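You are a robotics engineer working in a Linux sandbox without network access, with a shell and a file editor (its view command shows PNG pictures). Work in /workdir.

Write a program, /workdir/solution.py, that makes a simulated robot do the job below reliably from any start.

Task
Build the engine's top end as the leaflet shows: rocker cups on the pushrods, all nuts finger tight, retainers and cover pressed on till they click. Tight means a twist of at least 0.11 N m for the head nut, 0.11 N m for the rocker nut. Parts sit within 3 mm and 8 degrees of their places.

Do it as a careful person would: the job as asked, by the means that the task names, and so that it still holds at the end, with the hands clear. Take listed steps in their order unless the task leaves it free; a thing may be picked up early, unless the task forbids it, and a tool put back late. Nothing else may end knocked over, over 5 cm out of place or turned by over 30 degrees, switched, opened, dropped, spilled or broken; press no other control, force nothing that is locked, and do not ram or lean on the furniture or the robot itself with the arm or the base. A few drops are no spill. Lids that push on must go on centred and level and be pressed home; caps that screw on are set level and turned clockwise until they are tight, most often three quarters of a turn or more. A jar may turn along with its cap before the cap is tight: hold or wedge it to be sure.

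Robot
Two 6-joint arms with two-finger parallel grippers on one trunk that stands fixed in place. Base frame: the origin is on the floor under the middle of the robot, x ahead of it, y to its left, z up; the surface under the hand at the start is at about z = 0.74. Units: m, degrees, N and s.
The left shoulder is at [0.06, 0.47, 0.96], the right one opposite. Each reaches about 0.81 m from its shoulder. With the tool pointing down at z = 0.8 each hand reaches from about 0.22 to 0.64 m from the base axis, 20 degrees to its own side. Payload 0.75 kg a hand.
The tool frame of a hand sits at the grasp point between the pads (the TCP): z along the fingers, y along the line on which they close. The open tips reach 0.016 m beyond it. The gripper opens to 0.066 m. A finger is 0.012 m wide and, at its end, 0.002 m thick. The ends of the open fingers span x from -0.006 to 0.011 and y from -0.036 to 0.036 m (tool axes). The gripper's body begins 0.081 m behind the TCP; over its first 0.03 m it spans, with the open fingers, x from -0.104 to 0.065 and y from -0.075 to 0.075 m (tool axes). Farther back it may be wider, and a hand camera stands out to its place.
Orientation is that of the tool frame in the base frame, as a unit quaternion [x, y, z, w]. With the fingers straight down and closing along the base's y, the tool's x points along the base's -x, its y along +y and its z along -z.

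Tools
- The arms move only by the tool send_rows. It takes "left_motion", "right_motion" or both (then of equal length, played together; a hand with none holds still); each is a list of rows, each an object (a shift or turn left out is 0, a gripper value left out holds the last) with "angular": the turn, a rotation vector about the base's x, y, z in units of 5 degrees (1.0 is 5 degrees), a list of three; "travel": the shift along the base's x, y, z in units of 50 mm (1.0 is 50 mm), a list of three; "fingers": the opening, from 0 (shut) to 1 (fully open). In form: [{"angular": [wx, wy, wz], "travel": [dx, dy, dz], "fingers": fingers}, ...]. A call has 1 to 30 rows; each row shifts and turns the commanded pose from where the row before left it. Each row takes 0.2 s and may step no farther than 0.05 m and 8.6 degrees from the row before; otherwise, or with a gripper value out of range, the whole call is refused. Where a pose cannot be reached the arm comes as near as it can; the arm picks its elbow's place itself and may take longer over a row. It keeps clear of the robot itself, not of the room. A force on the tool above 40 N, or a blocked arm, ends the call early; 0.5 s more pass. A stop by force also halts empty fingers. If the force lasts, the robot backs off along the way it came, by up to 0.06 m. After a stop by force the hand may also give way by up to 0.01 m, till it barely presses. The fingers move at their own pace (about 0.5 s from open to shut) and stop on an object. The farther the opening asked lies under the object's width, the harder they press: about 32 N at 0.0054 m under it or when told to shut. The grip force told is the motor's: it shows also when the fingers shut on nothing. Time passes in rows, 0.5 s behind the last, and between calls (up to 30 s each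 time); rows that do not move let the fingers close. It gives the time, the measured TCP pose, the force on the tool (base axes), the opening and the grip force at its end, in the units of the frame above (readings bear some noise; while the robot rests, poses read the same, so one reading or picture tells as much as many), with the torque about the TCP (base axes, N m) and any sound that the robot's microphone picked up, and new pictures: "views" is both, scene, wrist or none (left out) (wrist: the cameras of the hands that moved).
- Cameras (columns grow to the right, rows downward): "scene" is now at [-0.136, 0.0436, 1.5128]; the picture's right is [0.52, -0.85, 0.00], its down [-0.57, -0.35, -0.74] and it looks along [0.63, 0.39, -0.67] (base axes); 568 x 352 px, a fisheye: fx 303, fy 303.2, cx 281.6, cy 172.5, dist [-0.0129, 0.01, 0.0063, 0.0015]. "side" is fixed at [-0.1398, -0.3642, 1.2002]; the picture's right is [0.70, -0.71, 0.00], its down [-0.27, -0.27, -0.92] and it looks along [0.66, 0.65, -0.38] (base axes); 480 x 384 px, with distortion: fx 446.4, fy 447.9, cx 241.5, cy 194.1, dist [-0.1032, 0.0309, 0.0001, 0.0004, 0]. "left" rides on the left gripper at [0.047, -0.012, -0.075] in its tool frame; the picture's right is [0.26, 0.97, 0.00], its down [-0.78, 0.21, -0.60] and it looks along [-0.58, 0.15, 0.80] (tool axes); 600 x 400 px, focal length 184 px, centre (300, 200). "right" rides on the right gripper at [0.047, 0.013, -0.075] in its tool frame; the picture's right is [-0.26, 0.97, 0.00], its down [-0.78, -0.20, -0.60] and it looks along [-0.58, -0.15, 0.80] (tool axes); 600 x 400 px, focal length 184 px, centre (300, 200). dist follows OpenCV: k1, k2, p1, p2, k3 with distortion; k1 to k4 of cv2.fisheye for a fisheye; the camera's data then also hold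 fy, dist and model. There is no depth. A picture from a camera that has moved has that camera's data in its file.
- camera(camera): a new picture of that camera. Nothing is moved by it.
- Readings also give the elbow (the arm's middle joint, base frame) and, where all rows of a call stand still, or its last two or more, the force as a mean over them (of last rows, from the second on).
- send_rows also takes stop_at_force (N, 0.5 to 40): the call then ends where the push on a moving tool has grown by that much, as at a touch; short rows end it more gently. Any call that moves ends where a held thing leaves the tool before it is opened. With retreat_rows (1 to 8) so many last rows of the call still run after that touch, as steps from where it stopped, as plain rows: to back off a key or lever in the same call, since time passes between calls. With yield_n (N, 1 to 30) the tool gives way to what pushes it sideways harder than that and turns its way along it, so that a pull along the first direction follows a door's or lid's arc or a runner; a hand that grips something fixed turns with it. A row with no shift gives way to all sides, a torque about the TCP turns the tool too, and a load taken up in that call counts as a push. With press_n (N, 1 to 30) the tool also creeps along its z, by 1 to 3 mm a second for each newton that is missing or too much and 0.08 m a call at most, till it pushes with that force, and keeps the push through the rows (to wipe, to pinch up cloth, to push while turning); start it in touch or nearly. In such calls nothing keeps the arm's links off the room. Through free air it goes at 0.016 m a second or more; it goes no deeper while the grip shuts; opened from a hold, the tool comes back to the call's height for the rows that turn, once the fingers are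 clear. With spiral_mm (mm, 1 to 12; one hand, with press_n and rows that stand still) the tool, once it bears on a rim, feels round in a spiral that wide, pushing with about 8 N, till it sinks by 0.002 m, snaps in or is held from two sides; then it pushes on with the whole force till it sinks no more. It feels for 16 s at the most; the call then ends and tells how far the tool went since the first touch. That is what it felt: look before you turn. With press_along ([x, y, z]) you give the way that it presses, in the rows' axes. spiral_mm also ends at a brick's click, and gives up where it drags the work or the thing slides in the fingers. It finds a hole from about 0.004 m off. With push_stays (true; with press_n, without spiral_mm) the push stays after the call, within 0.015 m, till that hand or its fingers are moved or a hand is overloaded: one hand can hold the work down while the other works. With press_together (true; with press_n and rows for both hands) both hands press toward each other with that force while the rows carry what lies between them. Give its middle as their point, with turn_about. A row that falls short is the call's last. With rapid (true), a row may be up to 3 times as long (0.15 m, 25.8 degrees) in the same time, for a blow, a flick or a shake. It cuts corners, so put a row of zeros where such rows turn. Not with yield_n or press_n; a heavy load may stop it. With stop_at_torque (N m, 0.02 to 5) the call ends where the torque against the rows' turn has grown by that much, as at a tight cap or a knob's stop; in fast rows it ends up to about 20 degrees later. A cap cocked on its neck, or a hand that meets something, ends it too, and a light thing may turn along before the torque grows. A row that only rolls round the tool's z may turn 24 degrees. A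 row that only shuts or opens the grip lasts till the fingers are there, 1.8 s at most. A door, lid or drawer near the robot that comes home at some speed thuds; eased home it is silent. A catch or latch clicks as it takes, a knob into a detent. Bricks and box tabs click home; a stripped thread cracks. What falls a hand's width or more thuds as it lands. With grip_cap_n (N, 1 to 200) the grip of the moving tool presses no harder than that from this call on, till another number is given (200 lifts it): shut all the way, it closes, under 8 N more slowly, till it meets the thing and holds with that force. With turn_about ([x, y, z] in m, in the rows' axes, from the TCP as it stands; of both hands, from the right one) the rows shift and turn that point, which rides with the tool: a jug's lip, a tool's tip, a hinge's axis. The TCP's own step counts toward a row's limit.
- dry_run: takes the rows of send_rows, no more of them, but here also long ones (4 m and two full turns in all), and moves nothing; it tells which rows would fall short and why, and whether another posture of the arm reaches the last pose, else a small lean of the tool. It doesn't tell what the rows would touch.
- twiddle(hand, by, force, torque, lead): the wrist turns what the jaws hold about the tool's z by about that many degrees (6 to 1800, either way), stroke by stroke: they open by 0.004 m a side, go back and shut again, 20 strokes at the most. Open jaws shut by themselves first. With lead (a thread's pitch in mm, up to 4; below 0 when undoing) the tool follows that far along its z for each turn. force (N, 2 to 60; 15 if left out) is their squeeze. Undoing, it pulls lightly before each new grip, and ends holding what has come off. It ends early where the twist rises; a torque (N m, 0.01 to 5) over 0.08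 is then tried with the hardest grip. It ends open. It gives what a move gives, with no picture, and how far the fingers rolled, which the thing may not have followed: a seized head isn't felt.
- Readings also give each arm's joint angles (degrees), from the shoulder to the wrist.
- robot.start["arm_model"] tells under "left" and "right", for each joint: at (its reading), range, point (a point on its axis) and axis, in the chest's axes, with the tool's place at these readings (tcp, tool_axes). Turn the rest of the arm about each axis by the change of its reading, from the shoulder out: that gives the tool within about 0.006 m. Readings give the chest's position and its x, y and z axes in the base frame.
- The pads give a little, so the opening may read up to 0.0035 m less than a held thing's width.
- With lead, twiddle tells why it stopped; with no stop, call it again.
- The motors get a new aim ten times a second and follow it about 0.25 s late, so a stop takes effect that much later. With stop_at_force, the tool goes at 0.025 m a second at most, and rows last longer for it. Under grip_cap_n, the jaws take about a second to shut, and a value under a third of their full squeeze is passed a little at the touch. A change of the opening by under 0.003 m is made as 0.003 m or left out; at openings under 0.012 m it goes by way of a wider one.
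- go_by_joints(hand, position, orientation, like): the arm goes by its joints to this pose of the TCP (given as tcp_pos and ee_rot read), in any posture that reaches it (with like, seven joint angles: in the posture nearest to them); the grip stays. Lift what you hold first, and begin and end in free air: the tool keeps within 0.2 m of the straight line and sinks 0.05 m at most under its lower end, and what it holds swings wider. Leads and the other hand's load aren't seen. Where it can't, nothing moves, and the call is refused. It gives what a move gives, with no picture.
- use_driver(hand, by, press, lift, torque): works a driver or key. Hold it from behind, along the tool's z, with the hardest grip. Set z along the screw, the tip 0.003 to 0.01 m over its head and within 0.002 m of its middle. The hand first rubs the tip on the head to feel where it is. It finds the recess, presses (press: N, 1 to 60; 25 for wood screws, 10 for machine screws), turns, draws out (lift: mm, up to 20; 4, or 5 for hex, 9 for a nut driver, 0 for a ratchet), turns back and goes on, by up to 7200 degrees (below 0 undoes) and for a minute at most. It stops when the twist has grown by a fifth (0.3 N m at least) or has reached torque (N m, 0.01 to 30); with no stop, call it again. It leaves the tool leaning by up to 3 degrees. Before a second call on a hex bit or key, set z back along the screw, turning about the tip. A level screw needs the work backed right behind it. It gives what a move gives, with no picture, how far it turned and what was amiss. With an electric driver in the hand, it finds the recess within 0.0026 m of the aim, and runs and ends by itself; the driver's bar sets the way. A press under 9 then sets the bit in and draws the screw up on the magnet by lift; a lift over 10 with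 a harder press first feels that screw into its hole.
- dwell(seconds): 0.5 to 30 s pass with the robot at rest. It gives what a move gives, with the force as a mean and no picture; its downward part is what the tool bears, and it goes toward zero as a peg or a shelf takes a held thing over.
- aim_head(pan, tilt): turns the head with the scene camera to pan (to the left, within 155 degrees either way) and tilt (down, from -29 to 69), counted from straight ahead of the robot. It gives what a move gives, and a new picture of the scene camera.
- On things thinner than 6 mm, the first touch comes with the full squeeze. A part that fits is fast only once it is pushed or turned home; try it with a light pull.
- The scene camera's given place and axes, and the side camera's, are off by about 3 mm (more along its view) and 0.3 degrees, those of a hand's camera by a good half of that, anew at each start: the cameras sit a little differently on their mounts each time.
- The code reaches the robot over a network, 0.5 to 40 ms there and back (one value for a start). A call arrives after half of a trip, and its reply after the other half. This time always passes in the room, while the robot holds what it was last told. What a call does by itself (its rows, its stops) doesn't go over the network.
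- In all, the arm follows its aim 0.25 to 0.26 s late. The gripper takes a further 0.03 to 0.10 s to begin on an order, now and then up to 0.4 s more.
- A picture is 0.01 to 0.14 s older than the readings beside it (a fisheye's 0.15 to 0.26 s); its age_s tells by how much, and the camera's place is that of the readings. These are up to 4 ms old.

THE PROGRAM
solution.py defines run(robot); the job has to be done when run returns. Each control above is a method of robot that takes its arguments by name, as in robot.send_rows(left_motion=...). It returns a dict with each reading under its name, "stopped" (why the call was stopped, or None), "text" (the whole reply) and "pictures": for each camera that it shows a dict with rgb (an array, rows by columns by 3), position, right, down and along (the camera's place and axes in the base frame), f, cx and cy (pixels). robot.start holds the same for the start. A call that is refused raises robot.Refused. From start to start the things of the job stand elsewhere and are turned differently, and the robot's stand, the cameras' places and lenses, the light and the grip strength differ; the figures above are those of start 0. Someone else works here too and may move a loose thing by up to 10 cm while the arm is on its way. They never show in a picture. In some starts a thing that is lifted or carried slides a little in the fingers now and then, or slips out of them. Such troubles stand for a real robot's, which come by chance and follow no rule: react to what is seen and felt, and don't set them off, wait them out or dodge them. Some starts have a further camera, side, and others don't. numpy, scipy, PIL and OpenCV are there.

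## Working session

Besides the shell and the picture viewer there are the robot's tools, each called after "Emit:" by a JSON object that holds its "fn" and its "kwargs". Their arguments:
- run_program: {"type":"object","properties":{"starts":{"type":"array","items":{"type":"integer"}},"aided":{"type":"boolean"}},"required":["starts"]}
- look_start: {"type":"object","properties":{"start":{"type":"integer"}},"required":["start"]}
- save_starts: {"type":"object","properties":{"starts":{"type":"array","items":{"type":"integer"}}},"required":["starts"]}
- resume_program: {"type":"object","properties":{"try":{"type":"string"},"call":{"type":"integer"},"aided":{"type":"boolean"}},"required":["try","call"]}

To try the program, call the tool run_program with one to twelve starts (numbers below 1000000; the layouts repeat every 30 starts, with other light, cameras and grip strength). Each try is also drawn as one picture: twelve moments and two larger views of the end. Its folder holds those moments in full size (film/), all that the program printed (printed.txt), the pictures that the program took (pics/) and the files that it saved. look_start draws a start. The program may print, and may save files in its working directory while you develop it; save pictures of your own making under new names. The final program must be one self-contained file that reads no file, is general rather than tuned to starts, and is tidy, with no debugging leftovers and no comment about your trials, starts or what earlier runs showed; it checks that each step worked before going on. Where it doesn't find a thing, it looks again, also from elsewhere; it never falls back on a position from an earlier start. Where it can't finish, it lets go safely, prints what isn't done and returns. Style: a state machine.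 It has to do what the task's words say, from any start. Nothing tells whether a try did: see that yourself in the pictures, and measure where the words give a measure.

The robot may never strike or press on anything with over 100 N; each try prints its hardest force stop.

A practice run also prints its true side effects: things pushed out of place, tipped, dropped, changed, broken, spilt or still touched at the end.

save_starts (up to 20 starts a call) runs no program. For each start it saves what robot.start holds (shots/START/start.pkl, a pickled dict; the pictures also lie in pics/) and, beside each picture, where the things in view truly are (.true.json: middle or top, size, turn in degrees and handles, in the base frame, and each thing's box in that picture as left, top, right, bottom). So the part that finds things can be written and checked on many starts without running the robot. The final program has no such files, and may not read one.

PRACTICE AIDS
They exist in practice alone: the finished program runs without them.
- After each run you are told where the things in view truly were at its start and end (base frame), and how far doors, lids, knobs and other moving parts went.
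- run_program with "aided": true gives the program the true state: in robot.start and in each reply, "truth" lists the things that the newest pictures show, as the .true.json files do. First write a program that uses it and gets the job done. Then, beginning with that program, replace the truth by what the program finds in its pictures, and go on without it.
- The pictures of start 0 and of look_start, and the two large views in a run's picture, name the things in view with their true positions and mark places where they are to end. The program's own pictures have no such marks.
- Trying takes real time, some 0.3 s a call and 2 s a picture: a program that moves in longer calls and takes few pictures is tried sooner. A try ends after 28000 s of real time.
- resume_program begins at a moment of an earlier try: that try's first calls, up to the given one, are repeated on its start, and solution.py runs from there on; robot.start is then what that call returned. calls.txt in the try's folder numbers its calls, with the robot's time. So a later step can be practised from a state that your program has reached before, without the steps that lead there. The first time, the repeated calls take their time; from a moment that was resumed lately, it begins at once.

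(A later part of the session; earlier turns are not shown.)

```bash
cd /workdir; ls; wc -l src/*.py; ls -d */ | head -60; ls runs 2>/dev/null | tail -20
```

```text
dev
pics
runs
shots
solution.py
src
start0
tmp
   97 src/a_math.py
  136 src/b_shape.py
  208 src/c_parts.py
  199 src/d_vision.py
  197 src/e_arm.py
  219 src/f_world.py
   77 src/g_find.py
  178 src/h_hand.py
  116 src/i_survey.py
   64 src/j_plan.py
  467 src/k_work.py
 1958 total
dev/
pics/
runs/
shots/
src/
start0/
tmp/
025_start12
025_start3
025_start7
026_start1
027_start1
028_start1
029_start1
030_start1
031_start1
032_start1
033_start1
034_start1
035_start30
035_start32
035_start33
035_start34
035_start35
035_start44
035_start53
035_start55
```

```bash
cd /workdir; cat src/k_work.py
```

```text
# ------------------------------------------------------------------ the work

TIGHT = 0.11        # N m
LIFTABLE = 435.0    # the longest lever at which the shoulder lifts the cylinder head
TRIES = 7


class Job:
    """One part and its seat, which is given in the frame of the thing that it goes on."""

    def __init__(self, thing, base, seat, gates, stop):
        self.thing, self.kind, self.base, self.seat = thing, thing.kind, base, seat
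        self.gates = gates    # the heights over its seat at which the part meets a stud or a hole
        self.stop = stop      # the height to which the hand lowers it
        self.yaw = 0.0
        self.home = None      # where it was picked up
        self.fast = not (self.kind.pitch or self.kind.clicks)
        self.tries = 0
        self.idle = []        # the wrist's twist while the nut runs freely
        self.strokes = 0


def list_jobs(kit):
    block, head = kit[BLOCK][0], kit[CYLINDER_HEAD][0]
    steps = [(DOWEL, block, DOWEL_HOLES, -8.0, (8.0,), -1.5),
             (GASKET, block, [(0, 0)], 0.0, (STUD, 12.0), 4.5),
             (CYLINDER_HEAD, block, [(0, 0)], 2.0, (STUD - 2, 10.0), -3.0),
             (HEAD_NUT, block, STUDS, HEAD + 2, (STUD - HEAD - 2,), 7.2),
             (SPRING, head, VALVES, HEAD + 5.4, (32.1, 7.0), -1.0),
             (RETAINER, head, VALVES, HEAD + 27.8, (9.7,), 0.0),
             (PUSHROD, head, PUSHROD_HOLES, -37.5, (HEAD + 42.9, 39.5), -1.0),
             (ROCKER, head, ROCKER_STUDS, HEAD + 39.0, (18.9,), -1.0),
             (ROCKER_NUT, head, ROCKER_STUDS, HEAD + 51.5, (6.4,), 6.3),
             (COVER, head, [(0, 0)], HEAD, (68.0, 6.5), -1.0)]
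    return [Job(thing, base, flat(x, y, z), gates, stop)
            for kind, base, places, z, gates, stop in steps for thing, (x, y) in zip(kit[kind], places)]


def is_seen(thing):
    return (thing.support or 0.0) > 0.42


class Builder:
    """The state machine. Each state is a method that does one step, checks it, and names the next state."""

    def __init__(self, robot):
        self.robot = robot
        self.hand = Hand(robot)
        self.arm, self.world = self.hand.arm, self.hand.world
        self.scout = Scout(robot, self.hand)
        self.jobs, self.job = [], None
        self.state = "survey"

    def step(self):
        try:
            self.state = getattr(self, self.state)()
        except (Trouble, self.robot.Refused) as trouble:
            print(f"{self.state}: {trouble}")
            if self.job is None or self.state in ("give_up", "finish"):
                self.state = "report"
            else:
                self.job.tries += 1
                self.state = "recover" if self.job.tries < TRIES else "give_up"

    # what the states share

    def seat(self):
        return self.world.pose(self.job.base) @ self.job.seat

    def offset(self):
        """The part's pose, seen from its seat."""
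        return inverse(self.seat()) @ self.world.pose(self.job.thing)

    def height(self):
        return self.offset()[2, 3]

    def aside(self):
        return norm(self.offset()[:2, 3])

    def aim(self, height):
        """The tool's pose that holds the part at this height over its seat."""
        return self.seat() @ flat(z=height, yaw=self.job.yaw) @ inverse(self.job.thing.pose)

    def is_threaded(self):
        """Whether the part sits on its stud or in its hole, however far down."""
        return self.aside() < 3.5 and self.height() < self.job.gates[0] + 1.5 and lean(self.offset()) < 12 * DEG

    def move_part(self, height, free=False):
        self.hand.line(self.aim(height), 3.0, self.job.thing.pose[:3, 3], look=True, free=free)

    def line_up(self, height, within, free=True):
        return self.hand.home_in(lambda: self.aim(height), within, 2.0, 5, point=self.job.thing.pose[:3, 3], free=free)

    def sink(self, goal, stride=12.0):
        """Lowers the part in strides; tells whether it got near the goal."""
        while True:
            start = self.height()
            self.move_part(max(goal, start - stride))
            if self.height() < goal + 2.5:
                return True
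            if self.height() > start - 1.5:
                return False

    def feel(self):
        """Lets the part find its way off a rim."""
        self.arm.spiral()
        self.shaken()
        self.hand.look()

    def shaken(self, share=1.0):
        """The block stands loose, and may shift when it is pushed."""
        self.world.loosen(self.block, share * slack((0.5, 0.5, 0.02), (0.01, 0.01, 0.3)))

    def shut(self):
        kind = self.job.kind
        self.hand.fingers(0, grip_cap_n=kind.force)
        if not -3.6 < self.arm.gap - kind.width < 2.2:
            raise Trouble(f"the fingers missed the {kind.name}")

    def withdraw(self, spare=22.0):
        """Draws the open fingers up till they are over the part."""
        world, thing = self.world, self.job.thing
        top = carry(world.pose(thing), thing.kind.skin)[:, 2].max()
        rise = np.clip(top + spare - carry(world.tool(), (0, 0, TIP))[2], 5, 90)
        self.hand.line(self.hand.drawn_in(raised(world.tool(), rise)), 6.0, look=True, free=False)

    # the states

    def survey(self):
        self.scout.clear_view()
        kit = self.scout.find_kit()
        self.scout.gauge_arm(kit)
        self.block, self.tray = kit[BLOCK][0], kit[TRAY][0]
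        self.scout.turned_round(self.block)
        self.jobs = list_jobs(kit)
        return "next"

    def next(self):
        if not self.jobs:
            return "finish"
        self.job = self.jobs[0]
        thing = self.job.thing
        if not thing.watched:
            thing.watched = True
            self.world.loosen(thing, slack((0.7, 0.7, 0.1), (0.2, 0.2, 1)))
        return "approach"

    def approach(self):
        """Brings the open fingers over the part, and makes sure that it is there."""
        job, hand, world, thing, kind = self.job, self.hand, self.world, self.job.thing, self.job.kind
        planned, threaded = world.pose(thing), self.is_threaded()
        keyed = kind.period and kind.period > 2 and not threaded
        tilts = [0] if kind.pitch and threaded else range(0, 52, 4)
        self.grip = choose_grip(world, thing, tilts, raised(self.seat(), max(job.stop, 0)) if keyed else None, kind.rise)
        if self.grip is None:
            raise Trouble(f"there is no way to grip the {kind.name}")
        hand.travel(self.grip.tool(world.pose(thing), kind.height - kind.low + 30), self.grip.opening)
        if kind.tints and kind is not COVER and not threaded and self.scout.turned_round(thing):
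            return "approach"
        if not is_seen(thing):
            return "search"
        change = difference(world.pose(thing), planned)
        return "approach" if norm(change[:3]) > 12 or kind.closings and norm(change[3:]) > 12 * DEG else "grasp"

    def search(self):
        self.job.tries += 1
        if self.job.tries >= TRIES:
            return "give_up"
        self.scout.find_again(self.job.thing)
        return "approach"

    def grasp(self):
        job, hand, world, thing, kind = self.job, self.hand, self.world, self.job.thing, self.job.kind
        hand.home_in(lambda: self.grip.tool(world.pose(thing), kind.height - kind.low + 5), 2.2, 3.0, 3, 8.0)
        if thing.support is not None and thing.support < 0.25:
            self.withdraw(40)
            return "search"
        hand.home_in(lambda: self.grip.tool(world.pose(thing)), 1.6, 1.3, 3, 4.0, free=False)
        threaded = self.is_threaded()
        if kind.pitch and threaded:
            return "screw"
        self.shut()
        job.home = job.home if threaded else world.pose(thing)
        world.pinch(thing)
        self.clicks = self.arm.clicks
        if threaded:
            job.yaw = heading(self.offset()) if not kind.period else 0.0
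            return "insert"
        return "lift"

    def lift(self):
        job, hand, world = self.job, self.hand, self.world
        if job.kind.weight:
            self.slide_nearer(LIFTABLE - 20 * job.tries)
        start = world.tool()
        hand.bear(job.kind.weight)
        hand.line(raised(start, job.kind.rise), 5.0, look=True, free=False)
        world.loosen(self.tray, slack((0.2, 0.2, 0.01), (0.01, 0.01, 0.05)))
        if world.tool()[2, 3] < start[2, 3] + job.kind.rise / 2:
            hand.bear(0.0)
            hand.line(start, 5.0, look=True, free=False)
            job.tries += 1
            return "lift" if job.tries < TRIES else "give_up"
        if job.kind is GASKET and job.home[2, 3] < TABLE + 30 and not any(t.kind is STAND for t in world.things):
            world.add(STAND, job.home)
        return "carry"

    def slide_nearer(self, limit):
        """The shoulder cannot lift the cylinder head from far out, so it is first slid inward over the table."""
        hand, world = self.hand, self.world
        room, (points, sizes) = Room(world), hand.body([self.arm.gap])
        for _ in range(3):
            start = world.tool()
            best, inward = (lever(world, start) - 5, None), unit((world.chain.shoulder - start[:3, 3]) * (1, 1, 0))
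            if best[0] < limit - 5:
                return
            for bearing in np.radians(range(-75, 76, 15)):
                for distance in range(6, 130, 6):
                    tool = frame(start[:3, 3] + distance * spin(bearing * UP) @ inward, start[:3, :3])
                    q = world.solve(tool, self.arm.q)
                    if q is None or abs(q[4]) < 7 * DEG or room.clearance(carry(raised(tool, 8), points), sizes) < 4:
                        break
                    cost = max(lever(world, tool), limit - 12) + 0.03 * distance
                    best = min(best, (cost, tool), key=lambda pair: pair[0])
            if best[1] is None:
                return
            hand.line(best[1], 4.0, look=True, free=False)

    def carry(self):
        job, hand, world, kind = self.job, self.hand, self.world, self.job.kind
        room, best = Room(world), (math.inf, None)
        for job.yaw in [0.0] if kind.period and kind.period > 2 else np.radians(range(0, 360, 10)):
            cost = stance_cost(world, room, self.aim(max(job.stop, 0)), kind.width + 8, job.gates[0] + 10)
            if cost is not None and kind is PUSHROD:
                back = inverse(world.pose(job.base))
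                eye = (back @ self.aim(job.gates[0] + 15) @ world.mount)[:3, 3]
                cost += 3 * job.base.shape.hides(eye, carry(job.seat, [(0, 0, job.gates[0] + 15)]), 2.0)[0]
            if cost is not None and cost < best[0]:
                best = cost, job.yaw
        if best[1] is None:
            raise Trouble(f"the hand does not fit where the {kind.name} goes")
        job.yaw = best[1]
        hover = self.aim(job.gates[0] + 22)
        if kind is CYLINDER_HEAD:
            beside = [frame(hover[:3, 3] + distance * spin(bearing * UP)[:, 0], hover[:3, :3])
                      for distance in (110, 150) for bearing in np.radians(range(0, 360, 20))]
            hand.view(job.base, [tool for tool in beside if lever(world, tool) < LIFTABLE and abs(world.wrist_bend(tool)) > 10 * DEG])
        hand.travel(self.aim(job.gates[0] + 22))
        if job.base.support is not None and job.base.support < 0.25:
            raise Trouble(f"the {job.base.kind.name} is not where it was")
        return "start_nut" if kind.pitch else "insert"

    def insert(self):
        job = self.job
        for gate in job.gates:
            if self.height() > gate - 2.5 and job.kind is PUSHROD and gate == job.gates[0]:
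                self.feed_rod(gate)
            elif self.height() > gate - 2.5:
                self.pass_gate(gate, gate == job.gates[0])
        if not self.sink(job.stop) and self.height() > max(job.stop, 0) + 3:
            self.feel()
            if self.height() > max(job.stop, 0) + 3:
                raise Trouble(f"the {job.kind.name} does not go home")
        return "press" if job.kind.clicks else "release"

    def pass_gate(self, gate, first):
        """Gets the part over the tip of a stud, or into the mouth of a hole."""
        job = self.job
        within = 2.5 if first and job.kind is COVER else 0.7
        if not first and self.height() > gate + 5:
            self.sink(gate + 3)
        for attempt in range(3):
            if first or attempt or self.aside() > 1.0:
                self.line_up(gate + 3, within, first)
            if self.sink(max(gate - 6, job.stop), 8.0) or self.height() < gate - 3:
                return
            self.feel()
            if self.height() < gate - 3:
                return
        raise Trouble(f"the {job.kind.name} does not go on")

    def feed_rod(self, gate):
        """A pushrod that is pushed beside its hole skids off, so it goes down by steps that hardly press."""
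        for _ in range(6):
            if self.height() < gate + 15:
                self.move_part(gate + 22)
            self.world.sight_rod(self.hand.picture, self.job.thing)
            self.line_up(gate + 9, 1.5)
            self.line_up(gate + 4, 0.8)
            stalls = 0
            while stalls < 2 and self.aside() < (1.6 if self.height() > gate - 2 else 3.0):
                start = self.height()
                self.move_part(start - 3.5)
                stalls += self.height() > start - 1.3
                if self.height() < gate - 7:
                    return
        raise Trouble("the pushrod does not find its hole")

    def start_nut(self):
        """Sets a nut on the tip of its stud."""
        job = self.job
        for _ in range(6):
            self.line_up(job.gates[0] + 2.2, 0.6)
            self.move_part(job.stop - 2.0)
            if self.height() > job.stop + 1.0:
                self.move_part(job.stop - 3.0)
            if self.aside() < 0.85 and self.height() < job.stop + 1.2:
                upright = lean(inverse(self.seat()) @ self.world.tool() @ frame(axes=pointing(0))) < 3.5 * DEG
                return "screw" if upright and abs(job.thing.pose[0, 3]) < 2.5 else "release"
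        raise Trouble(f"the {job.kind.name} does not sit on its stud")

    def over_nut(self):
        """The upright pose of the tool, nearest to the present one, that grips the nut by two flats."""
        pose, yaw = self.world.pose(self.job.thing), facing(self.world.tool())
        return grip_pose(self.job.kind, pose, pointing(yaw + wrap(heading(pose) - yaw, 60 * DEG)))

    def take_nut(self):
        if not self.hand.held:
            miss = difference(self.world.tool(), self.over_nut())
            if norm(miss[:2]) > 1.0 or abs(miss[2]) > 1.5 or norm(miss[3:5]) > 2 * DEG or abs(miss[5]) > 7 * DEG:
                self.hand.home_in(self.over_nut, 1.0, 1.5, 3, free=False)
            self.shut()

    def leave_nut(self, height):
        job = self.job
        pose = job.seat @ flat(z=max(height, 0.0), yaw=facing(self.world.tool()) - heading(self.seat()))
        self.world.put(job.thing, job.base, pose, slack((0.15, 0.15, 0.8), (0.3, 0.3, 14)))
        self.shaken(0.4)

    def roll_limit(self, way):
        """How far the last joint can turn one way before the hand's body meets something."""
        room, q = Room(self.world), self.arm.q.copy()
        while way * q[5] < 150 * DEG and room.clearance(carry(self.world.tool(q + way * np.eye(6)[5] * 0.2), BODY)) > 12:
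            q[5] += way * 5 * DEG
        return q[5]

    def screw(self):
        """One stroke: the fingers roll the nut on, let go of it and roll back."""
        job, arm, kind = self.job, self.arm, self.job.kind
        self.take_nut()
        height, first, high = min(self.height(), job.stop), arm.q[5], self.roll_limit(1)
        free = arm.roll(self.roll_limit(-1), kind.pitch, stop_at_torque=0.08)
        job.idle += [arm.twist()] * free
        self.hand.note(False)
        self.leave_nut(height - kind.pitch * (first - arm.q[5]) / (2 * math.pi))
        arm.roll(high - (high - arm.aim[5]) % (60 * DEG), opening=kind.width + 9, look=True)
        self.hand.note(True)
        job.strokes += 1
        if not free and self.height() < 2.0:
            return "tighten"
        if job.strokes % 14 == 0:
            raise Trouble(f"the {kind.name} does not run down")
        return "screw"

    def tighten(self):
        """Turns the nut on by small steps, till the wrist feels well over the twist asked for or the pads give way."""
        job, arm = self.job, self.arm
        self.take_nut()
        idle, gap, twists, best = max(np.median(job.idle or [0.04]), 0.0), arm.gap, [0.0], 0.0
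        while len(twists) < 32 and best < 1.6 * TIGHT and arm.gap < gap + 0.7:
            arm.roll(arm.aim[5] - 2.5 * DEG)
            twists.append(arm.twist() - idle)
            best = np.mean(twists[-2:])
        job.fast = best > 1.25 * TIGHT
        self.hand.note(False)
        self.leave_nut(0.0)
        self.hand.fingers(job.kind.width + 9, look=not job.fast)
        if not job.fast:
            job.tries += 1
            return "screw" if job.tries < TRIES else "give_up"
        self.withdraw()
        return "check"

    def press(self):
        if self.arm.clicks == self.clicks:
            self.arm.press(32)
        self.job.fast = self.arm.clicks > self.clicks
        self.shaken()
        self.hand.note(False)
        return "release"

    def release(self):
        job, hand = self.job, self.hand
        self.world.hand_over(job.thing, job.base)
        self.world.loosen(job.thing, slack((0.7, 0.7, 3.0 if job.kind is GASKET else 1.2), 0.7 if job.kind.tints else 2))
        if job.kind.weight:
            hand.bear(0.0)
            self.arm.relax()
        self.shaken()
        hand.fingers(min(OPEN, job.kind.width + 9))
        self.withdraw()
        return "check"

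    def check(self):
        """Looks whether the part has stayed in its place."""
        job, world, thing, kind = self.job, self.world, self.job.thing, self.job.kind
        if not is_seen(thing):
            self.hand.view(thing, stances_round(self.seat()[:3, 3] + kind.height * UP, (0, 30), (45, 70), (0, 15)))
        if not is_seen(thing):
            return "search"
        offset = self.offset()
        turn = abs(heading(offset)) if kind.period and kind.period > 2 else 0.0
        if job.fast and self.aside() < 2.5 and offset[2, 3] < 2.5 and max(lean(offset), turn) < 6.5 * DEG:
            if kind is CYLINDER_HEAD:
                world.put(thing, job.base, job.seat, slack((0.4, 0.4, 0.4), (0.1, 0.1, 0.3)))
            else:
                world.put(thing, job.base, job.seat @ flat(yaw=heading(offset)), slack(0.1, 0.1))
                thing.watched = False
            self.jobs.pop(0)
            return "next"
        if kind.pitch and not job.fast and self.is_threaded():
            job.tries += 1
            return "approach" if job.tries < TRIES else "give_up"
        raise Trouble(f"the {kind.name} is not home")

    def recover(self):
        """Gets the hand back into free air, with the part or without it."""
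        job, hand, world, thing = self.job, self.hand, self.world, self.job.thing
        self.arm.relax()
        hand.note(False)
        if hand.held and self.arm.gap > job.kind.width - 4.5:
            rise = job.gates[0] + 12 - self.height() if self.aside() < 15 else 15.0
            hand.line(raised(world.tool(), max(rise, 3.0)), 5.0, look=True, free=False)
            return "carry"
        if hand.held:
            world.hand_over(thing, None)
            world.loosen(thing, slack(3, 5))
            hand.bear(0.0)
            hand.fingers(OPEN, look=True)
            return "search"
        hand.fingers(min(OPEN, job.kind.width + job.kind.spare))
        self.withdraw()
        return "approach"

    def give_up(self):
        """Puts back what the hand holds, or leaves it where it is guided."""
        job, hand, world = self.job, self.hand, self.world
        if hand.held:
            if not self.is_threaded():
                hand.travel(raised(job.home, job.kind.rise) @ inverse(job.thing.pose))
                for height in (job.kind.rise / 2, 0.0):
                    hand.home_in(lambda: raised(job.home, height) @ inverse(job.thing.pose), 1.0, 2.0, 3, free=False)
            world.hand_over(job.thing, None)
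            hand.bear(0.0)
            self.arm.relax()
            hand.fingers(min(OPEN, job.kind.width + 9))
            self.withdraw()
        return "finish"

    def finish(self):
        self.hand.travel(LOOKOUT, look=False)
        return "report"

    def report(self):
        if self.job is None:
            print("Not done: nothing has been fitted.")
        elif self.jobs:
            print("Not done:", ", ".join(job.kind.name for job in self.jobs))
        else:
            print("The top end is built.")
        return None


def run(robot):
    builder = Builder(robot)
    while builder.state:
        builder.step()
```

```bash
cd /workdir; cat src/a_math.py src/b_shape.py src/c_parts.py
```

```text
import math

import cv2
import numpy as np
from scipy.spatial.transform import Rotation

# ------------------------------------------------------------------ poses (mm, radians)

DEG = math.pi / 180
UP = np.array([0.0, 0.0, 1.0])
norm = np.linalg.norm


def unit(v):
    return np.asarray(v, float) / (norm(v) + 1e-12)


def spin(vector):
    return cv2.Rodrigues(np.asarray(vector, float))[0]


def spin_vector(matrix):
    return Rotation.from_matrix(matrix).as_rotvec()


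def frame(origin=(0, 0, 0), axes=np.eye(3)):
    pose = np.eye(4)
    pose[:3, :3], pose[:3, 3] = axes, origin
    return pose


def flat(x=0.0, y=0.0, z=0.0, yaw=0.0):
    return frame((x, y, z), spin((0, 0, yaw)))


def inverse(pose):
    return frame(-pose[:3, :3].T @ pose[:3, 3], pose[:3, :3].T)


def carry(pose, points):
    return np.asarray(points, float) @ pose[:3, :3].T + pose[:3, 3]


def heading(pose):
    return math.atan2(pose[1, 0], pose[0, 0])


def facing(tool):
    """The heading toward which the hand's camera looks."""
    return math.atan2(-tool[0, 1], tool[1, 1])


def wrap(angle, period=2 * math.pi):
    return (angle + period / 2) % period - period / 2


def difference(pose, other):
    """The shift and the turn, in the outer frame, that lead from other to pose."""
    return np.r_[pose[:3, 3] - other[:3, 3], spin_vector(pose[:3, :3] @ other[:3, :3].T)]


def nudged(pose, change):
    return frame(pose[:3, 3] + change[:3], spin(change[3:]) @ pose[:3, :3])


def lean(pose):
    return math.acos(min(1.0, max(-1.0, pose[2, 2])))


def adjoint(pose):
    """Turns a motion given in a body's own frame into the same motion in the outer frame."""
    (x, y, z), axes = pose[:3, 3], pose[:3, :3]
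    result = np.zeros((6, 6))
    result[:3, :3] = result[3:, 3:] = axes
    result[:3, 3:] = np.array([[0, -z, y], [z, 0, -x], [-y, x, 0]]) @ axes
    return result


def raised(pose, height):
    return frame(pose[:3, 3] + height * UP, pose[:3, :3])


def slack(shift, turn, about=np.eye(4)):
    """Columns of one-sigma motions of a body: shifts (mm) along and turns (degrees)
    round the axes of the frame `about`, which is given in the body's own frame."""
    axes, origin = about[:3, :3], about[:3, 3]
    columns = [np.r_[axes[:, i] * s, 0, 0, 0] for i, s in enumerate(np.broadcast_to(shift, 3)) if s]
    columns += [np.r_[np.cross(origin, axes[:, i]), axes[:, i]] * t * DEG
                for i, t in enumerate(np.broadcast_to(turn, 3)) if t]
    return np.array(columns).T


def moved(pose, motion):
    """The pose after a small motion given in the body's own frame."""
    half = spin(motion[3:] / 2)
    return pose @ frame(half @ motion[:3], half @ half)


# ------------------------------------------------------------------ shapes


class Shape:
    """What a camera can see of a thing (edges, outlines of upright cylinders) and the room it fills."""

    def __init__(self):
        self.edges = np.zeros((0, 7))      # point, direction, length
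        self.outlines = np.zeros((0, 6))   # point on the axis, radius, side, length
        self.balls = np.zeros((0, 4))      # middle, radius
        self.boxes = []                    # pose, half sizes
        self.cylinders = []                # x, y, radius, bottom, top

    def line(self, a, b, step=3.0):
        a, b = np.array(a, float), np.array(b, float)
        length = norm(b - a)
        n = int(length / step + 0.63) or 1
        points = a + np.outer((np.arange(n) + 0.5) / n, b - a)
        self.edges = np.r_[self.edges, np.c_[points, np.tile(np.r_[unit(b - a), length / n], (n, 1))]]
        return self

    def path(self, corners, z, step=3.0):
        for a, b in zip(corners, list(corners[1:]) + [corners[0]]):
            self.line((*a, z), (*b, z), step)
        return self

    def rectangle(self, x0, x1, y0, y1, z, step=3.0):
        return self.path([(x0, y0), (x1, y0), (x1, y1), (x0, y1)], z, step)

    def ring(self, x, y, z, r, n=14):
        a = (np.arange(n) + 0.5) * 2 * math.pi / n
        c, s = np.cos(a), np.sin(a)
        self.edges = np.r_[self.edges, np.c_[x + r * c, y + r * s, z + 0 * a, -s, c, 0 * a, 0 * a + 2 * math.pi * r / n]]
        return self

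    def solid(self, x0, x1, y0, y1, z0, z1):
        self.boxes.append((flat((x0 + x1) / 2, (y0 + y1) / 2, (z0 + z1) / 2), np.array([x1 - x0, y1 - y0, z1 - z0]) / 2))
        return self

    def box(self, x0, x1, y0, y1, z0, z1, step=3.0, foot=True):
        self.solid(x0, x1, y0, y1, z0, z1).rectangle(x0, x1, y0, y1, z1, step)
        if foot:
            self.rectangle(x0, x1, y0, y1, z0, step)
        if z1 - z0 > 12:
            for x in (x0, x1):
                for y in (y0, y1):
                    self.line((x, y, z0), (x, y, z1), step)
        return self

    def rod(self, x, y, r, z0, z1, top=True, foot=False, step=2.0):
        self.cylinders.append((x, y, r, z0, z1))
        n = int((z1 - z0) / step + 0.63) or 1
        for side in (-1, 1):
            rows = [(x, y, z0 + (i + 0.5) * (z1 - z0) / n, r, side, (z1 - z0) / n) for i in range(n)]
            self.outlines = np.r_[self.outlines, rows]
        for z, wanted in ((z1, top), (z0, foot)):
            if wanted:
                self.ring(x, y, z, r, 12 if r < 5.2 else 24)
        return self

    def ball(self, z, r):
        self.balls = np.r_[self.balls, [(0, 0, z, r)]]
        return self

    def add(self, other, pose=np.eye(4), seen=True):
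        """Takes in another shape that stands upright at pose."""
        if seen:
            e, o = other.edges, other.outlines
            self.edges = np.r_[self.edges, np.c_[carry(pose, e[:, :3]), e[:, 3:6] @ pose[:3, :3].T, e[:, 6]]]
            self.outlines = np.r_[self.outlines, np.c_[carry(pose, o[:, :3]), o[:, 3:]]]
            self.balls = np.r_[self.balls, np.c_[carry(pose, other.balls[:, :3]), other.balls[:, 3]]]
        self.boxes += [(pose @ p, h) for p, h in other.boxes]
        for x, y, r, z0, z1 in other.cylinders:
            x, y, z = carry(pose, (x, y, z0))
            self.cylinders.append((x, y, r, z, z + z1 - z0))
        return self

    def contour(self, eye):
        """Points, directions and lengths of all edges and outlines, as seen from eye."""
        o = self.outlines
        away = eye[:2] - o[:, :2]
        far = np.maximum(norm(away, axis=1), 1e-6)
        angle = np.arctan2(away[:, 1], away[:, 0]) + o[:, 4] * np.arccos(np.minimum(o[:, 3] / far, 1))
        points = o[:, :3] + o[:, 3:4] * np.c_[np.cos(angle), np.sin(angle), 0 * angle]
        rows = [self.edges, np.c_[points, np.tile(UP, (len(o), 1)), o[:, 5] * (far > 1.3 * o[:, 3])]]
        for *middle, r in self.balls:
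            axes = np.linalg.svd([eye - middle])[2]
            rim = Shape().ring(0, 0, 0, r, 16).edges
            rows.append(np.c_[middle + rim[:, :2] @ axes[1:], rim[:, 3:5] @ axes[1:], 2 * rim[:, 6]])
        rows = np.concatenate(rows)
        return rows[:, :3], rows[:, 3:6], rows[:, 6]

    def hides(self, eye, points, grow=-0.3):
        """Which of the points lie behind this shape, seen from eye."""
        hidden = np.zeros(len(points), bool)
        for pose, half in self.boxes:
            start = (eye - pose[:3, 3]) @ pose[:3, :3]
            ray = (points - eye) @ pose[:3, :3] + 1e-9
            a, b = (-half - grow - start) / ray, (half + grow - start) / ray
            enter, leave = np.minimum(a, b).max(1), np.maximum(a, b).min(1)
            hidden |= (enter < leave) & (enter < 1) & (leave > 0)
        if self.cylinders:
            x, y, r, z0, z1 = np.array(self.cylinders).T
            ray = (points - eye)[:, :, None] + 1e-9
            dx, dy = eye[0] - x, eye[1] - y
            aa = ray[:, 0] ** 2 + ray[:, 1] ** 2
            bb = (ray[:, 0] * dx + ray[:, 1] * dy) / aa
            root = np.sqrt(np.maximum(bb ** 2 - (dx ** 2 + dy ** 2 - (r + grow) ** 2) / aa, 0))
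            a, b = (z0 - grow - eye[2]) / ray[:, 2], (z1 + grow - eye[2]) / ray[:, 2]
            enter, leave = np.maximum(-bb - root, np.minimum(a, b)), np.minimum(-bb + root, np.maximum(a, b))
            hidden |= ((enter < leave) & (enter < 1) & (leave > 0)).any(1)
        return hidden

    def skin(self):
        """Points on the edges of its solids."""
        points = [np.zeros((0, 3))]
        for pose, half in self.boxes:
            grid = np.stack(np.meshgrid(*[np.linspace(-h, h, int(h / 8) + 2) for h in half]), -1).reshape(-1, 3)
            points.append(carry(pose, grid[(abs(grid) > half - 1e-6).sum(1) >= 2]))
        a = np.arange(8) * math.pi / 4
        for x, y, r, z0, z1 in self.cylinders:
            points += [np.c_[x + r * np.cos(a), y + r * np.sin(a), 0 * a + z] for z in np.linspace(z0, z1, int((z1 - z0) / 15) + 2)]
        return np.concatenate(points)

    def distance(self, points):
        """How far each point is from the shape; below zero inside it."""
        best = np.full(len(points), 1e6)
        for pose, half in self.boxes:
            d = abs((points - pose[:3, 3]) @ pose[:3, :3]) - half
            best = np.minimum(best, norm(np.maximum(d, 0), axis=1) + np.minimum(d.max(1), 0))
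        for x, y, r, z0, z1 in self.cylinders:
            d = np.c_[np.hypot(points[:, 0] - x, points[:, 1] - y) - r, abs(points[:, 2] - (z0 + z1) / 2) - (z1 - z0) / 2]
            best = np.minimum(best, norm(np.maximum(d, 0), axis=1) + np.minimum(d.max(1), 0))
        return best

# ------------------------------------------------------------------ the kit
# The engine's parts share their axes: x along the long side, y toward the pushrods, z up from the part's foot.

TABLE = 740.0
STUDS = [(-54, -43), (54, 43), (54, -43), (-54, 43)]
DOWEL_HOLES = [(-54, -10), (54, -10)]
VALVES = [(-21.2, -24.2), (21.2, -24.2)]
ROCKER_STUDS = [(-21.2, 0), (21.2, 0)]
PUSHROD_HOLES = [(-21.1, 26.3), (21.1, 26.3)]
DECK = 82.0
STUD = 41.2
HEAD = 30.3


def hexagon(radius):
    return [(radius * math.cos(i * math.pi / 3), radius * math.sin(i * math.pi / 3)) for i in range(6)]


def block_shape():
    """Its origin lies on the deck."""
    shape = Shape().solid(-62, 62, -52, 52, -75, 0).rectangle(-62, 62, -52, 52, 0, 4).ring(0, -15, 0, 28.1, 40)
    shape.solid(-68.9, 68.9, -57.8, 57.8, -63, -9.5).rectangle(-68.9, 68.9, -57.8, 57.8, -9.5, 4)
    shape.solid(-88.8, 88.8, -74.2, 74.2, -DECK, -74.9).rectangle(-88.8, 88.8, -74.2, 74.2, -74.9, 5)
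    for x, y in STUDS:
        shape.rod(x, y, 3.6, 0, STUD).ring(math.copysign(79.3, x), math.copysign(64.3, y), -69.9, 4.7)
    for x, y in DOWEL_HOLES:
        shape.ring(x, y, 0, 5.2)
    for x, y in PUSHROD_HOLES:
        shape.ring(x, y, 0, 3.7)
    return shape


def gasket_shape():
    shape = Shape().rectangle(-62, 62, -52, 52, 2).ring(0, -15, 2, 27.5, 40)
    shape.solid(-62, 62, 12.5, 52, 0, 2).solid(-62, 62, -52, -42.5, 0, 2)
    shape.solid(-62, -27.5, -52, 52, 0, 2).solid(27.5, 62, -52, 52, 0, 2)
    for holes, radius in ((STUDS, 4.7), (DOWEL_HOLES, 5.4), (PUSHROD_HOLES, 4.95)):
        for x, y in holes:
            shape.ring(x, y, 2, radius)
    return shape


def head_shape():
    top = Shape().solid(-69, 69, -58, 58, -HEAD + 2, -0.5).rectangle(-69, 69, -58, 58, -0.5, 4)
    top.solid(-62, 62, -52, 52, -HEAD, 0).solid(-11, 11, -66, -57, -27, -5)
    top.solid(-34.3, 34.3, -41, 41, 0, 5.4).rectangle(-34.3, 34.3, -41, 41, 5.4).box(-28.1, 28.1, -8, 8, 5.4, 24.2, foot=False)
    for holes, z, radius in ((STUDS, 0.3, 4.75), (DOWEL_HOLES, 0.3, 5.45), (PUSHROD_HOLES, 5.5, 3.7)):
        for x, y in holes:
            top.ring(x, y, z, radius)
    for x, y in ROCKER_STUDS:
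        top.rod(x, y, 6.05, 24.2, 41.8).rod(x, y, 2.9, 41.8, 57.9)
    for x, y in VALVES:
        top.rod(x, y, 6.2, 5.4, 12.6, foot=True).rod(x, y, 2.85, 12.6, 37.5)
    return Shape().add(top, flat(z=HEAD))


def nut_shape(radius, bore, height, flange=0.0):
    shape = Shape().path(hexagon(radius), height, 2).path(hexagon(bore), height, 2)
    shape.cylinders.append((0, 0, radius * 0.87, 0, height))
    for x, y in hexagon(radius):
        shape.line((x, y, 2 if flange else 0), (x, y, height), 2)
    return shape.ring(0, 0, 0.8, flange, 20) if flange else shape.path(hexagon(radius), 0, 2)


def rocker_shape():
    shape = Shape().ring(0, 0, 12, 3.15).ring(0, 0, 12, 7.45, 20).ring(0, 25.1, 12, 7.4, 16).ring(0, 25.1, 15, 3.9)
    for side in (-1, 1):
        for z in (0, 12):
            shape.line((side * 6.4, -6, z), (side * 3.5, -30.9, z), 2).line((side * 6.4, 6, z), (side * 6.1, 21, z), 2)
    shape.line((-3.5, -30.9, 12), (3.5, -30.9, 12), 2)
    shape.cylinders += [(0, 0, 7.4, 0, 12), (0, 25.1, 7.4, 0, 12), (0, 25.1, 3.9, 0, 15)]
    return shape.solid(-3.5, 3.5, -30.9, 0, 0, 12).solid(-4.8, 4.8, -18, 0, 0, 12).solid(-6.1, 6.1, -7, 25, 0, 12)


def rod_shape(*sections):
    shape = Shape().ball(3, 2.9).ball(107, 2.9)
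    for z0, z1 in sections:
        shape.rod(0, 0, 2.9, z0, z1, top=False, step=3)
    return shape


def tray_shape():
    """Its origin lies on the board, in the middle of the row of head nuts."""
    shape = Shape().rectangle(-120.6, 126.5, -29.4, 207, 0, 6).solid(-120.6, 126.5, -29.4, 207, -10, 0)
    return shape.box(8, 113, 159.7, 200, 0, 34.7, 4).box(-111.8, -12, 159.4, 197, 0, 7, 4, foot=False)


def leaflet_shape():
    """Its origin lies in the middle of the lower edge; it leans back toward y."""
    shape = Shape()
    corners = [(-210, 0, 0), (210, 0, 0), (210, 145, 262), (-210, 145, 262)]
    for a, b in zip(corners, corners[1:] + corners[:1]):
        shape.line(a, b, 8)
    shape.boxes.append((frame((0, 75, 129), spin((math.atan2(262, 145), 0, 0))), np.array([210, 150, 0.5])))
    return shape


def disc(radius, z, inner=0.0):
    """Points spread over a level disc or ring."""
    i = np.arange(24)
    r = np.sqrt(inner ** 2 + (radius ** 2 - inner ** 2) * (i + 0.5) / 24)
    return np.c_[r * np.cos(2.4 * i), r * np.sin(2.4 * i), 0 * r + z]


class Kind:
    """A sort of thing: how it looks, and how the fingers take it."""

    def __init__(self, name, shape, height, period=None, rest=0.0, tints=(), width=0.0, closings=None,
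                 at=(0.0, 0.0), low=0.0, pinch=(3.3, 15.0), spare=12.0, force=200, tilt=0, weight=0.0, pitch=0.0, clicks=False, rise=30.0):
        self.name, self.shape, self.height = name, shape, height
        self.skin = shape.skin()
        self.period = period and period * DEG    # the turn after which it looks the same; None if it is round
        self.rest = rest                         # height of its origin over the table, where it is laid out
        self.tints = tints                       # colour, points that show it, weight
        self.width = width                       # between the pads
        self.closings = closings                 # headings of the line on which the fingers close; None for any
        self.at = np.array([*at, 0.0])           # the middle of the grip, seen from above
        self.low = low                           # how far over its origin the fingertips stay
        self.pinch = np.array([pinch[0], 0.0, pinch[1]])    # the point of the tool that comes over or on that middle
        self.spare = spare                       # the fingers come this much wider than the part
        self.force = force
        self.tilt = tilt                         # the best lean of the hand, in degrees
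        self.weight = weight
        self.rise = rise                         # that frees it from what it stands in
        self.pitch = pitch                       # of its thread
        self.clicks = clicks                     # it is pressed on till it clicks


BLOCK = Kind("block", block_shape(), STUD, 360, DECK, [("metal", disc(50, 0), 1), ("blue", disc(95, -75, 70), 4)])
TRAY = Kind("tray", tray_shape(), 35, 360, 10, [("wood", disc(115, 0), 1)], at=(3, 89))
LEAFLET = Kind("leaflet", leaflet_shape(), 262, 360, 0, [("paper", disc(60, 40) * (2.5, 0.3, 1), 1)])
STAND = Kind("stand", Shape().solid(-60, 60, -50, 50, -14, 6), 6, 180, 14)
GASKET = Kind("gasket", gasket_shape(), 2, 360, 14, [("copper", disc(55, 2), 1)],
              39.5, (90, 270), (0, 32.25), -3.5, (3.0, 12.0), 9.0, 14)
CYLINDER_HEAD = Kind("head", head_shape(), 89, 360, 0, [("metal", disc(60, HEAD), 1), ("table", disc(110, 0, 90), 0.5)],
                     55.5, (0, 180), (0, -1.5), HEAD + 8, (3.3, 12.0), 11.0, tilt=32, weight=7.0)
COVER = Kind("cover", Shape().box(-38, 38, -44, 44, 0, 74).rod(0, 0, 14, 74, 88.8, foot=True), 88.8, 180, 0,
             [("red", disc(40, 55), 1)], 28, low=75.5, pinch=(2.0, 10.0), spare=16.0, clicks=True)
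DOWEL = Kind("dowel", Shape().rod(0, 0, 4.9, 0.6, 19.2, top=False, foot=True).ring(0, 0, 20, 4.25, 16), 20, width=10, low=11)
HEAD_NUT = Kind("head nut", nut_shape(7.35, 4.85, 22, 8.55), 22, 60, width=13, closings=range(30, 360, 60), low=7, pinch=(0.0, 8.0), pitch=1.25)
SPRING = Kind("spring", Shape().rod(0, 0, 9.5, 0, 21, foot=True).ring(0, 0, 21, 7.7, 20), 22, width=19.5, low=9, pinch=(2.5, 10.0))
RETAINER = Kind("retainer", Shape().rod(0, 0, 9.9, 0, 7.8, foot=True).ring(0, 0, 7.8, 3.5), 8, width=19.8, low=3.5, clicks=True)
PUSHROD = Kind("pushrod", rod_shape((3, 107)), 110, width=6, low=85, pinch=(3.0, 7.0), spare=14.0, rise=50.0)
ROCKER = Kind("rocker", rocker_shape(), 15, 360, width=14.9, closings=(0, 180), low=2.5, pinch=(3.0, 12.0), spare=11.0)
ROCKER_NUT = Kind("rocker nut", nut_shape(7.95, 3.55, 14), 14, 60, width=13.8, closings=range(30, 360, 60), low=3, pinch=(0.0, 10.0), pitch=1.0)
ROD_ENDS = rod_shape((3, 21), (98, 107))

TRAY_PLACES = {
    DOWEL: [(-87, 180), (-37, 180)],
    HEAD_NUT: [(-87, 0), (-29, 0), (29, 0), (87, 0)],
    SPRING: [(-87, 120), (-37, 120)],
    RETAINER: [(-87, 60), (-37, 60)],
    PUSHROD: [(33, 180), (88, 180)],
    ROCKER: [(23, 90.7), (68, 90.7)],
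    ROCKER_NUT: [(110, 60), (110, 120)],
}

# ------------------------------------------------------------------ the hand (tool frame)

OPEN = 66.0
TIP = 15.6
TIP_CORNERS = np.array([(-1.5, 0, TIP), (8.2, 0, TIP)])


def finger_section(z):
    """Back and front of a finger at z, and where its inner and outer face lie beyond half the gap."""
    up = TIP - z
    return -1.5 - 0.35 * up, 8.2 + 0.207 * up, 0.094 * up, 2.2 + 0.42 * up


def finger_points(levels):
    sections = [(finger_section(z), z) for z in levels]
    return np.array([(x, y, z) for (back, front, inner, outer), z in sections
                     for x in np.linspace(back, front, 4) for y in (inner, outer)])


FINGER = finger_points((TIP, 12, 8, 4, 0, -5, -10, -16, -22, -29, -36, -44, -55))
KNUCKLE = np.array([(x, y, z) for y in (7, 17, 27) for x, z in
                    ((22, -43), (28, -45), (32, -52), (31, -59), (26, -64), (26, -70), (-27, -70), (-27, -55))], float)
BODY = np.r_[np.mgrid[-104:66:13, -75:76:15, -81:-80].reshape(3, -1).T,
             np.array([(x, y, z) for z in (-110, -150, -190) for x in (-104, -50, 10, 65) for y in (-75, 0, 75)]),
             np.array([(x, y, z) for x, z in ((35, -70), (48, -66), (62, -62), (72, -80)) for y in (-34, -12, 10)])]


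def both_sides(points, gap):
    return [(points + (0, gap / 2, 0)) * (1, side, 1) for side in (-1, 1)]


def hand_points(gap):
    """Points all over the hand, and the room that each of them stands for."""
    points = np.concatenate(both_sides(FINGER, gap) + both_sides(KNUCKLE, gap) + [BODY])
    return points, np.interp(points[:, 2], (-70, -36, 0), (10, 3, 0))


def finger_shape(gap):
    """The edges of the fingers that the hand's camera sees against the room."""
    shape = Shape()
    for side in (-1, 1):
        y = gap / 2
        shape.line((-1.5, side * y, TIP), (8.2, side * y, TIP), 1.5)
        shape.line((-1.5, side * y, TIP), (-19.2, side * (y + 4.75), -35), 2.5)
        shape.line((8.2, side * (y + 2.2), TIP), (16.0, side * (y + 18.05), -22), 2.5)
    return shape


def pointing(yaw, tilt=0.0, roll=0.0):
    """Tool axes with the fingers down, the camera looking toward yaw, and the fingers leaning that way by tilt."""
    return spin(yaw * UP) @ spin((0, -tilt, 0)) @ spin((roll, 0, 0)) @ np.diag([-1.0, 1.0, -1.0])
```

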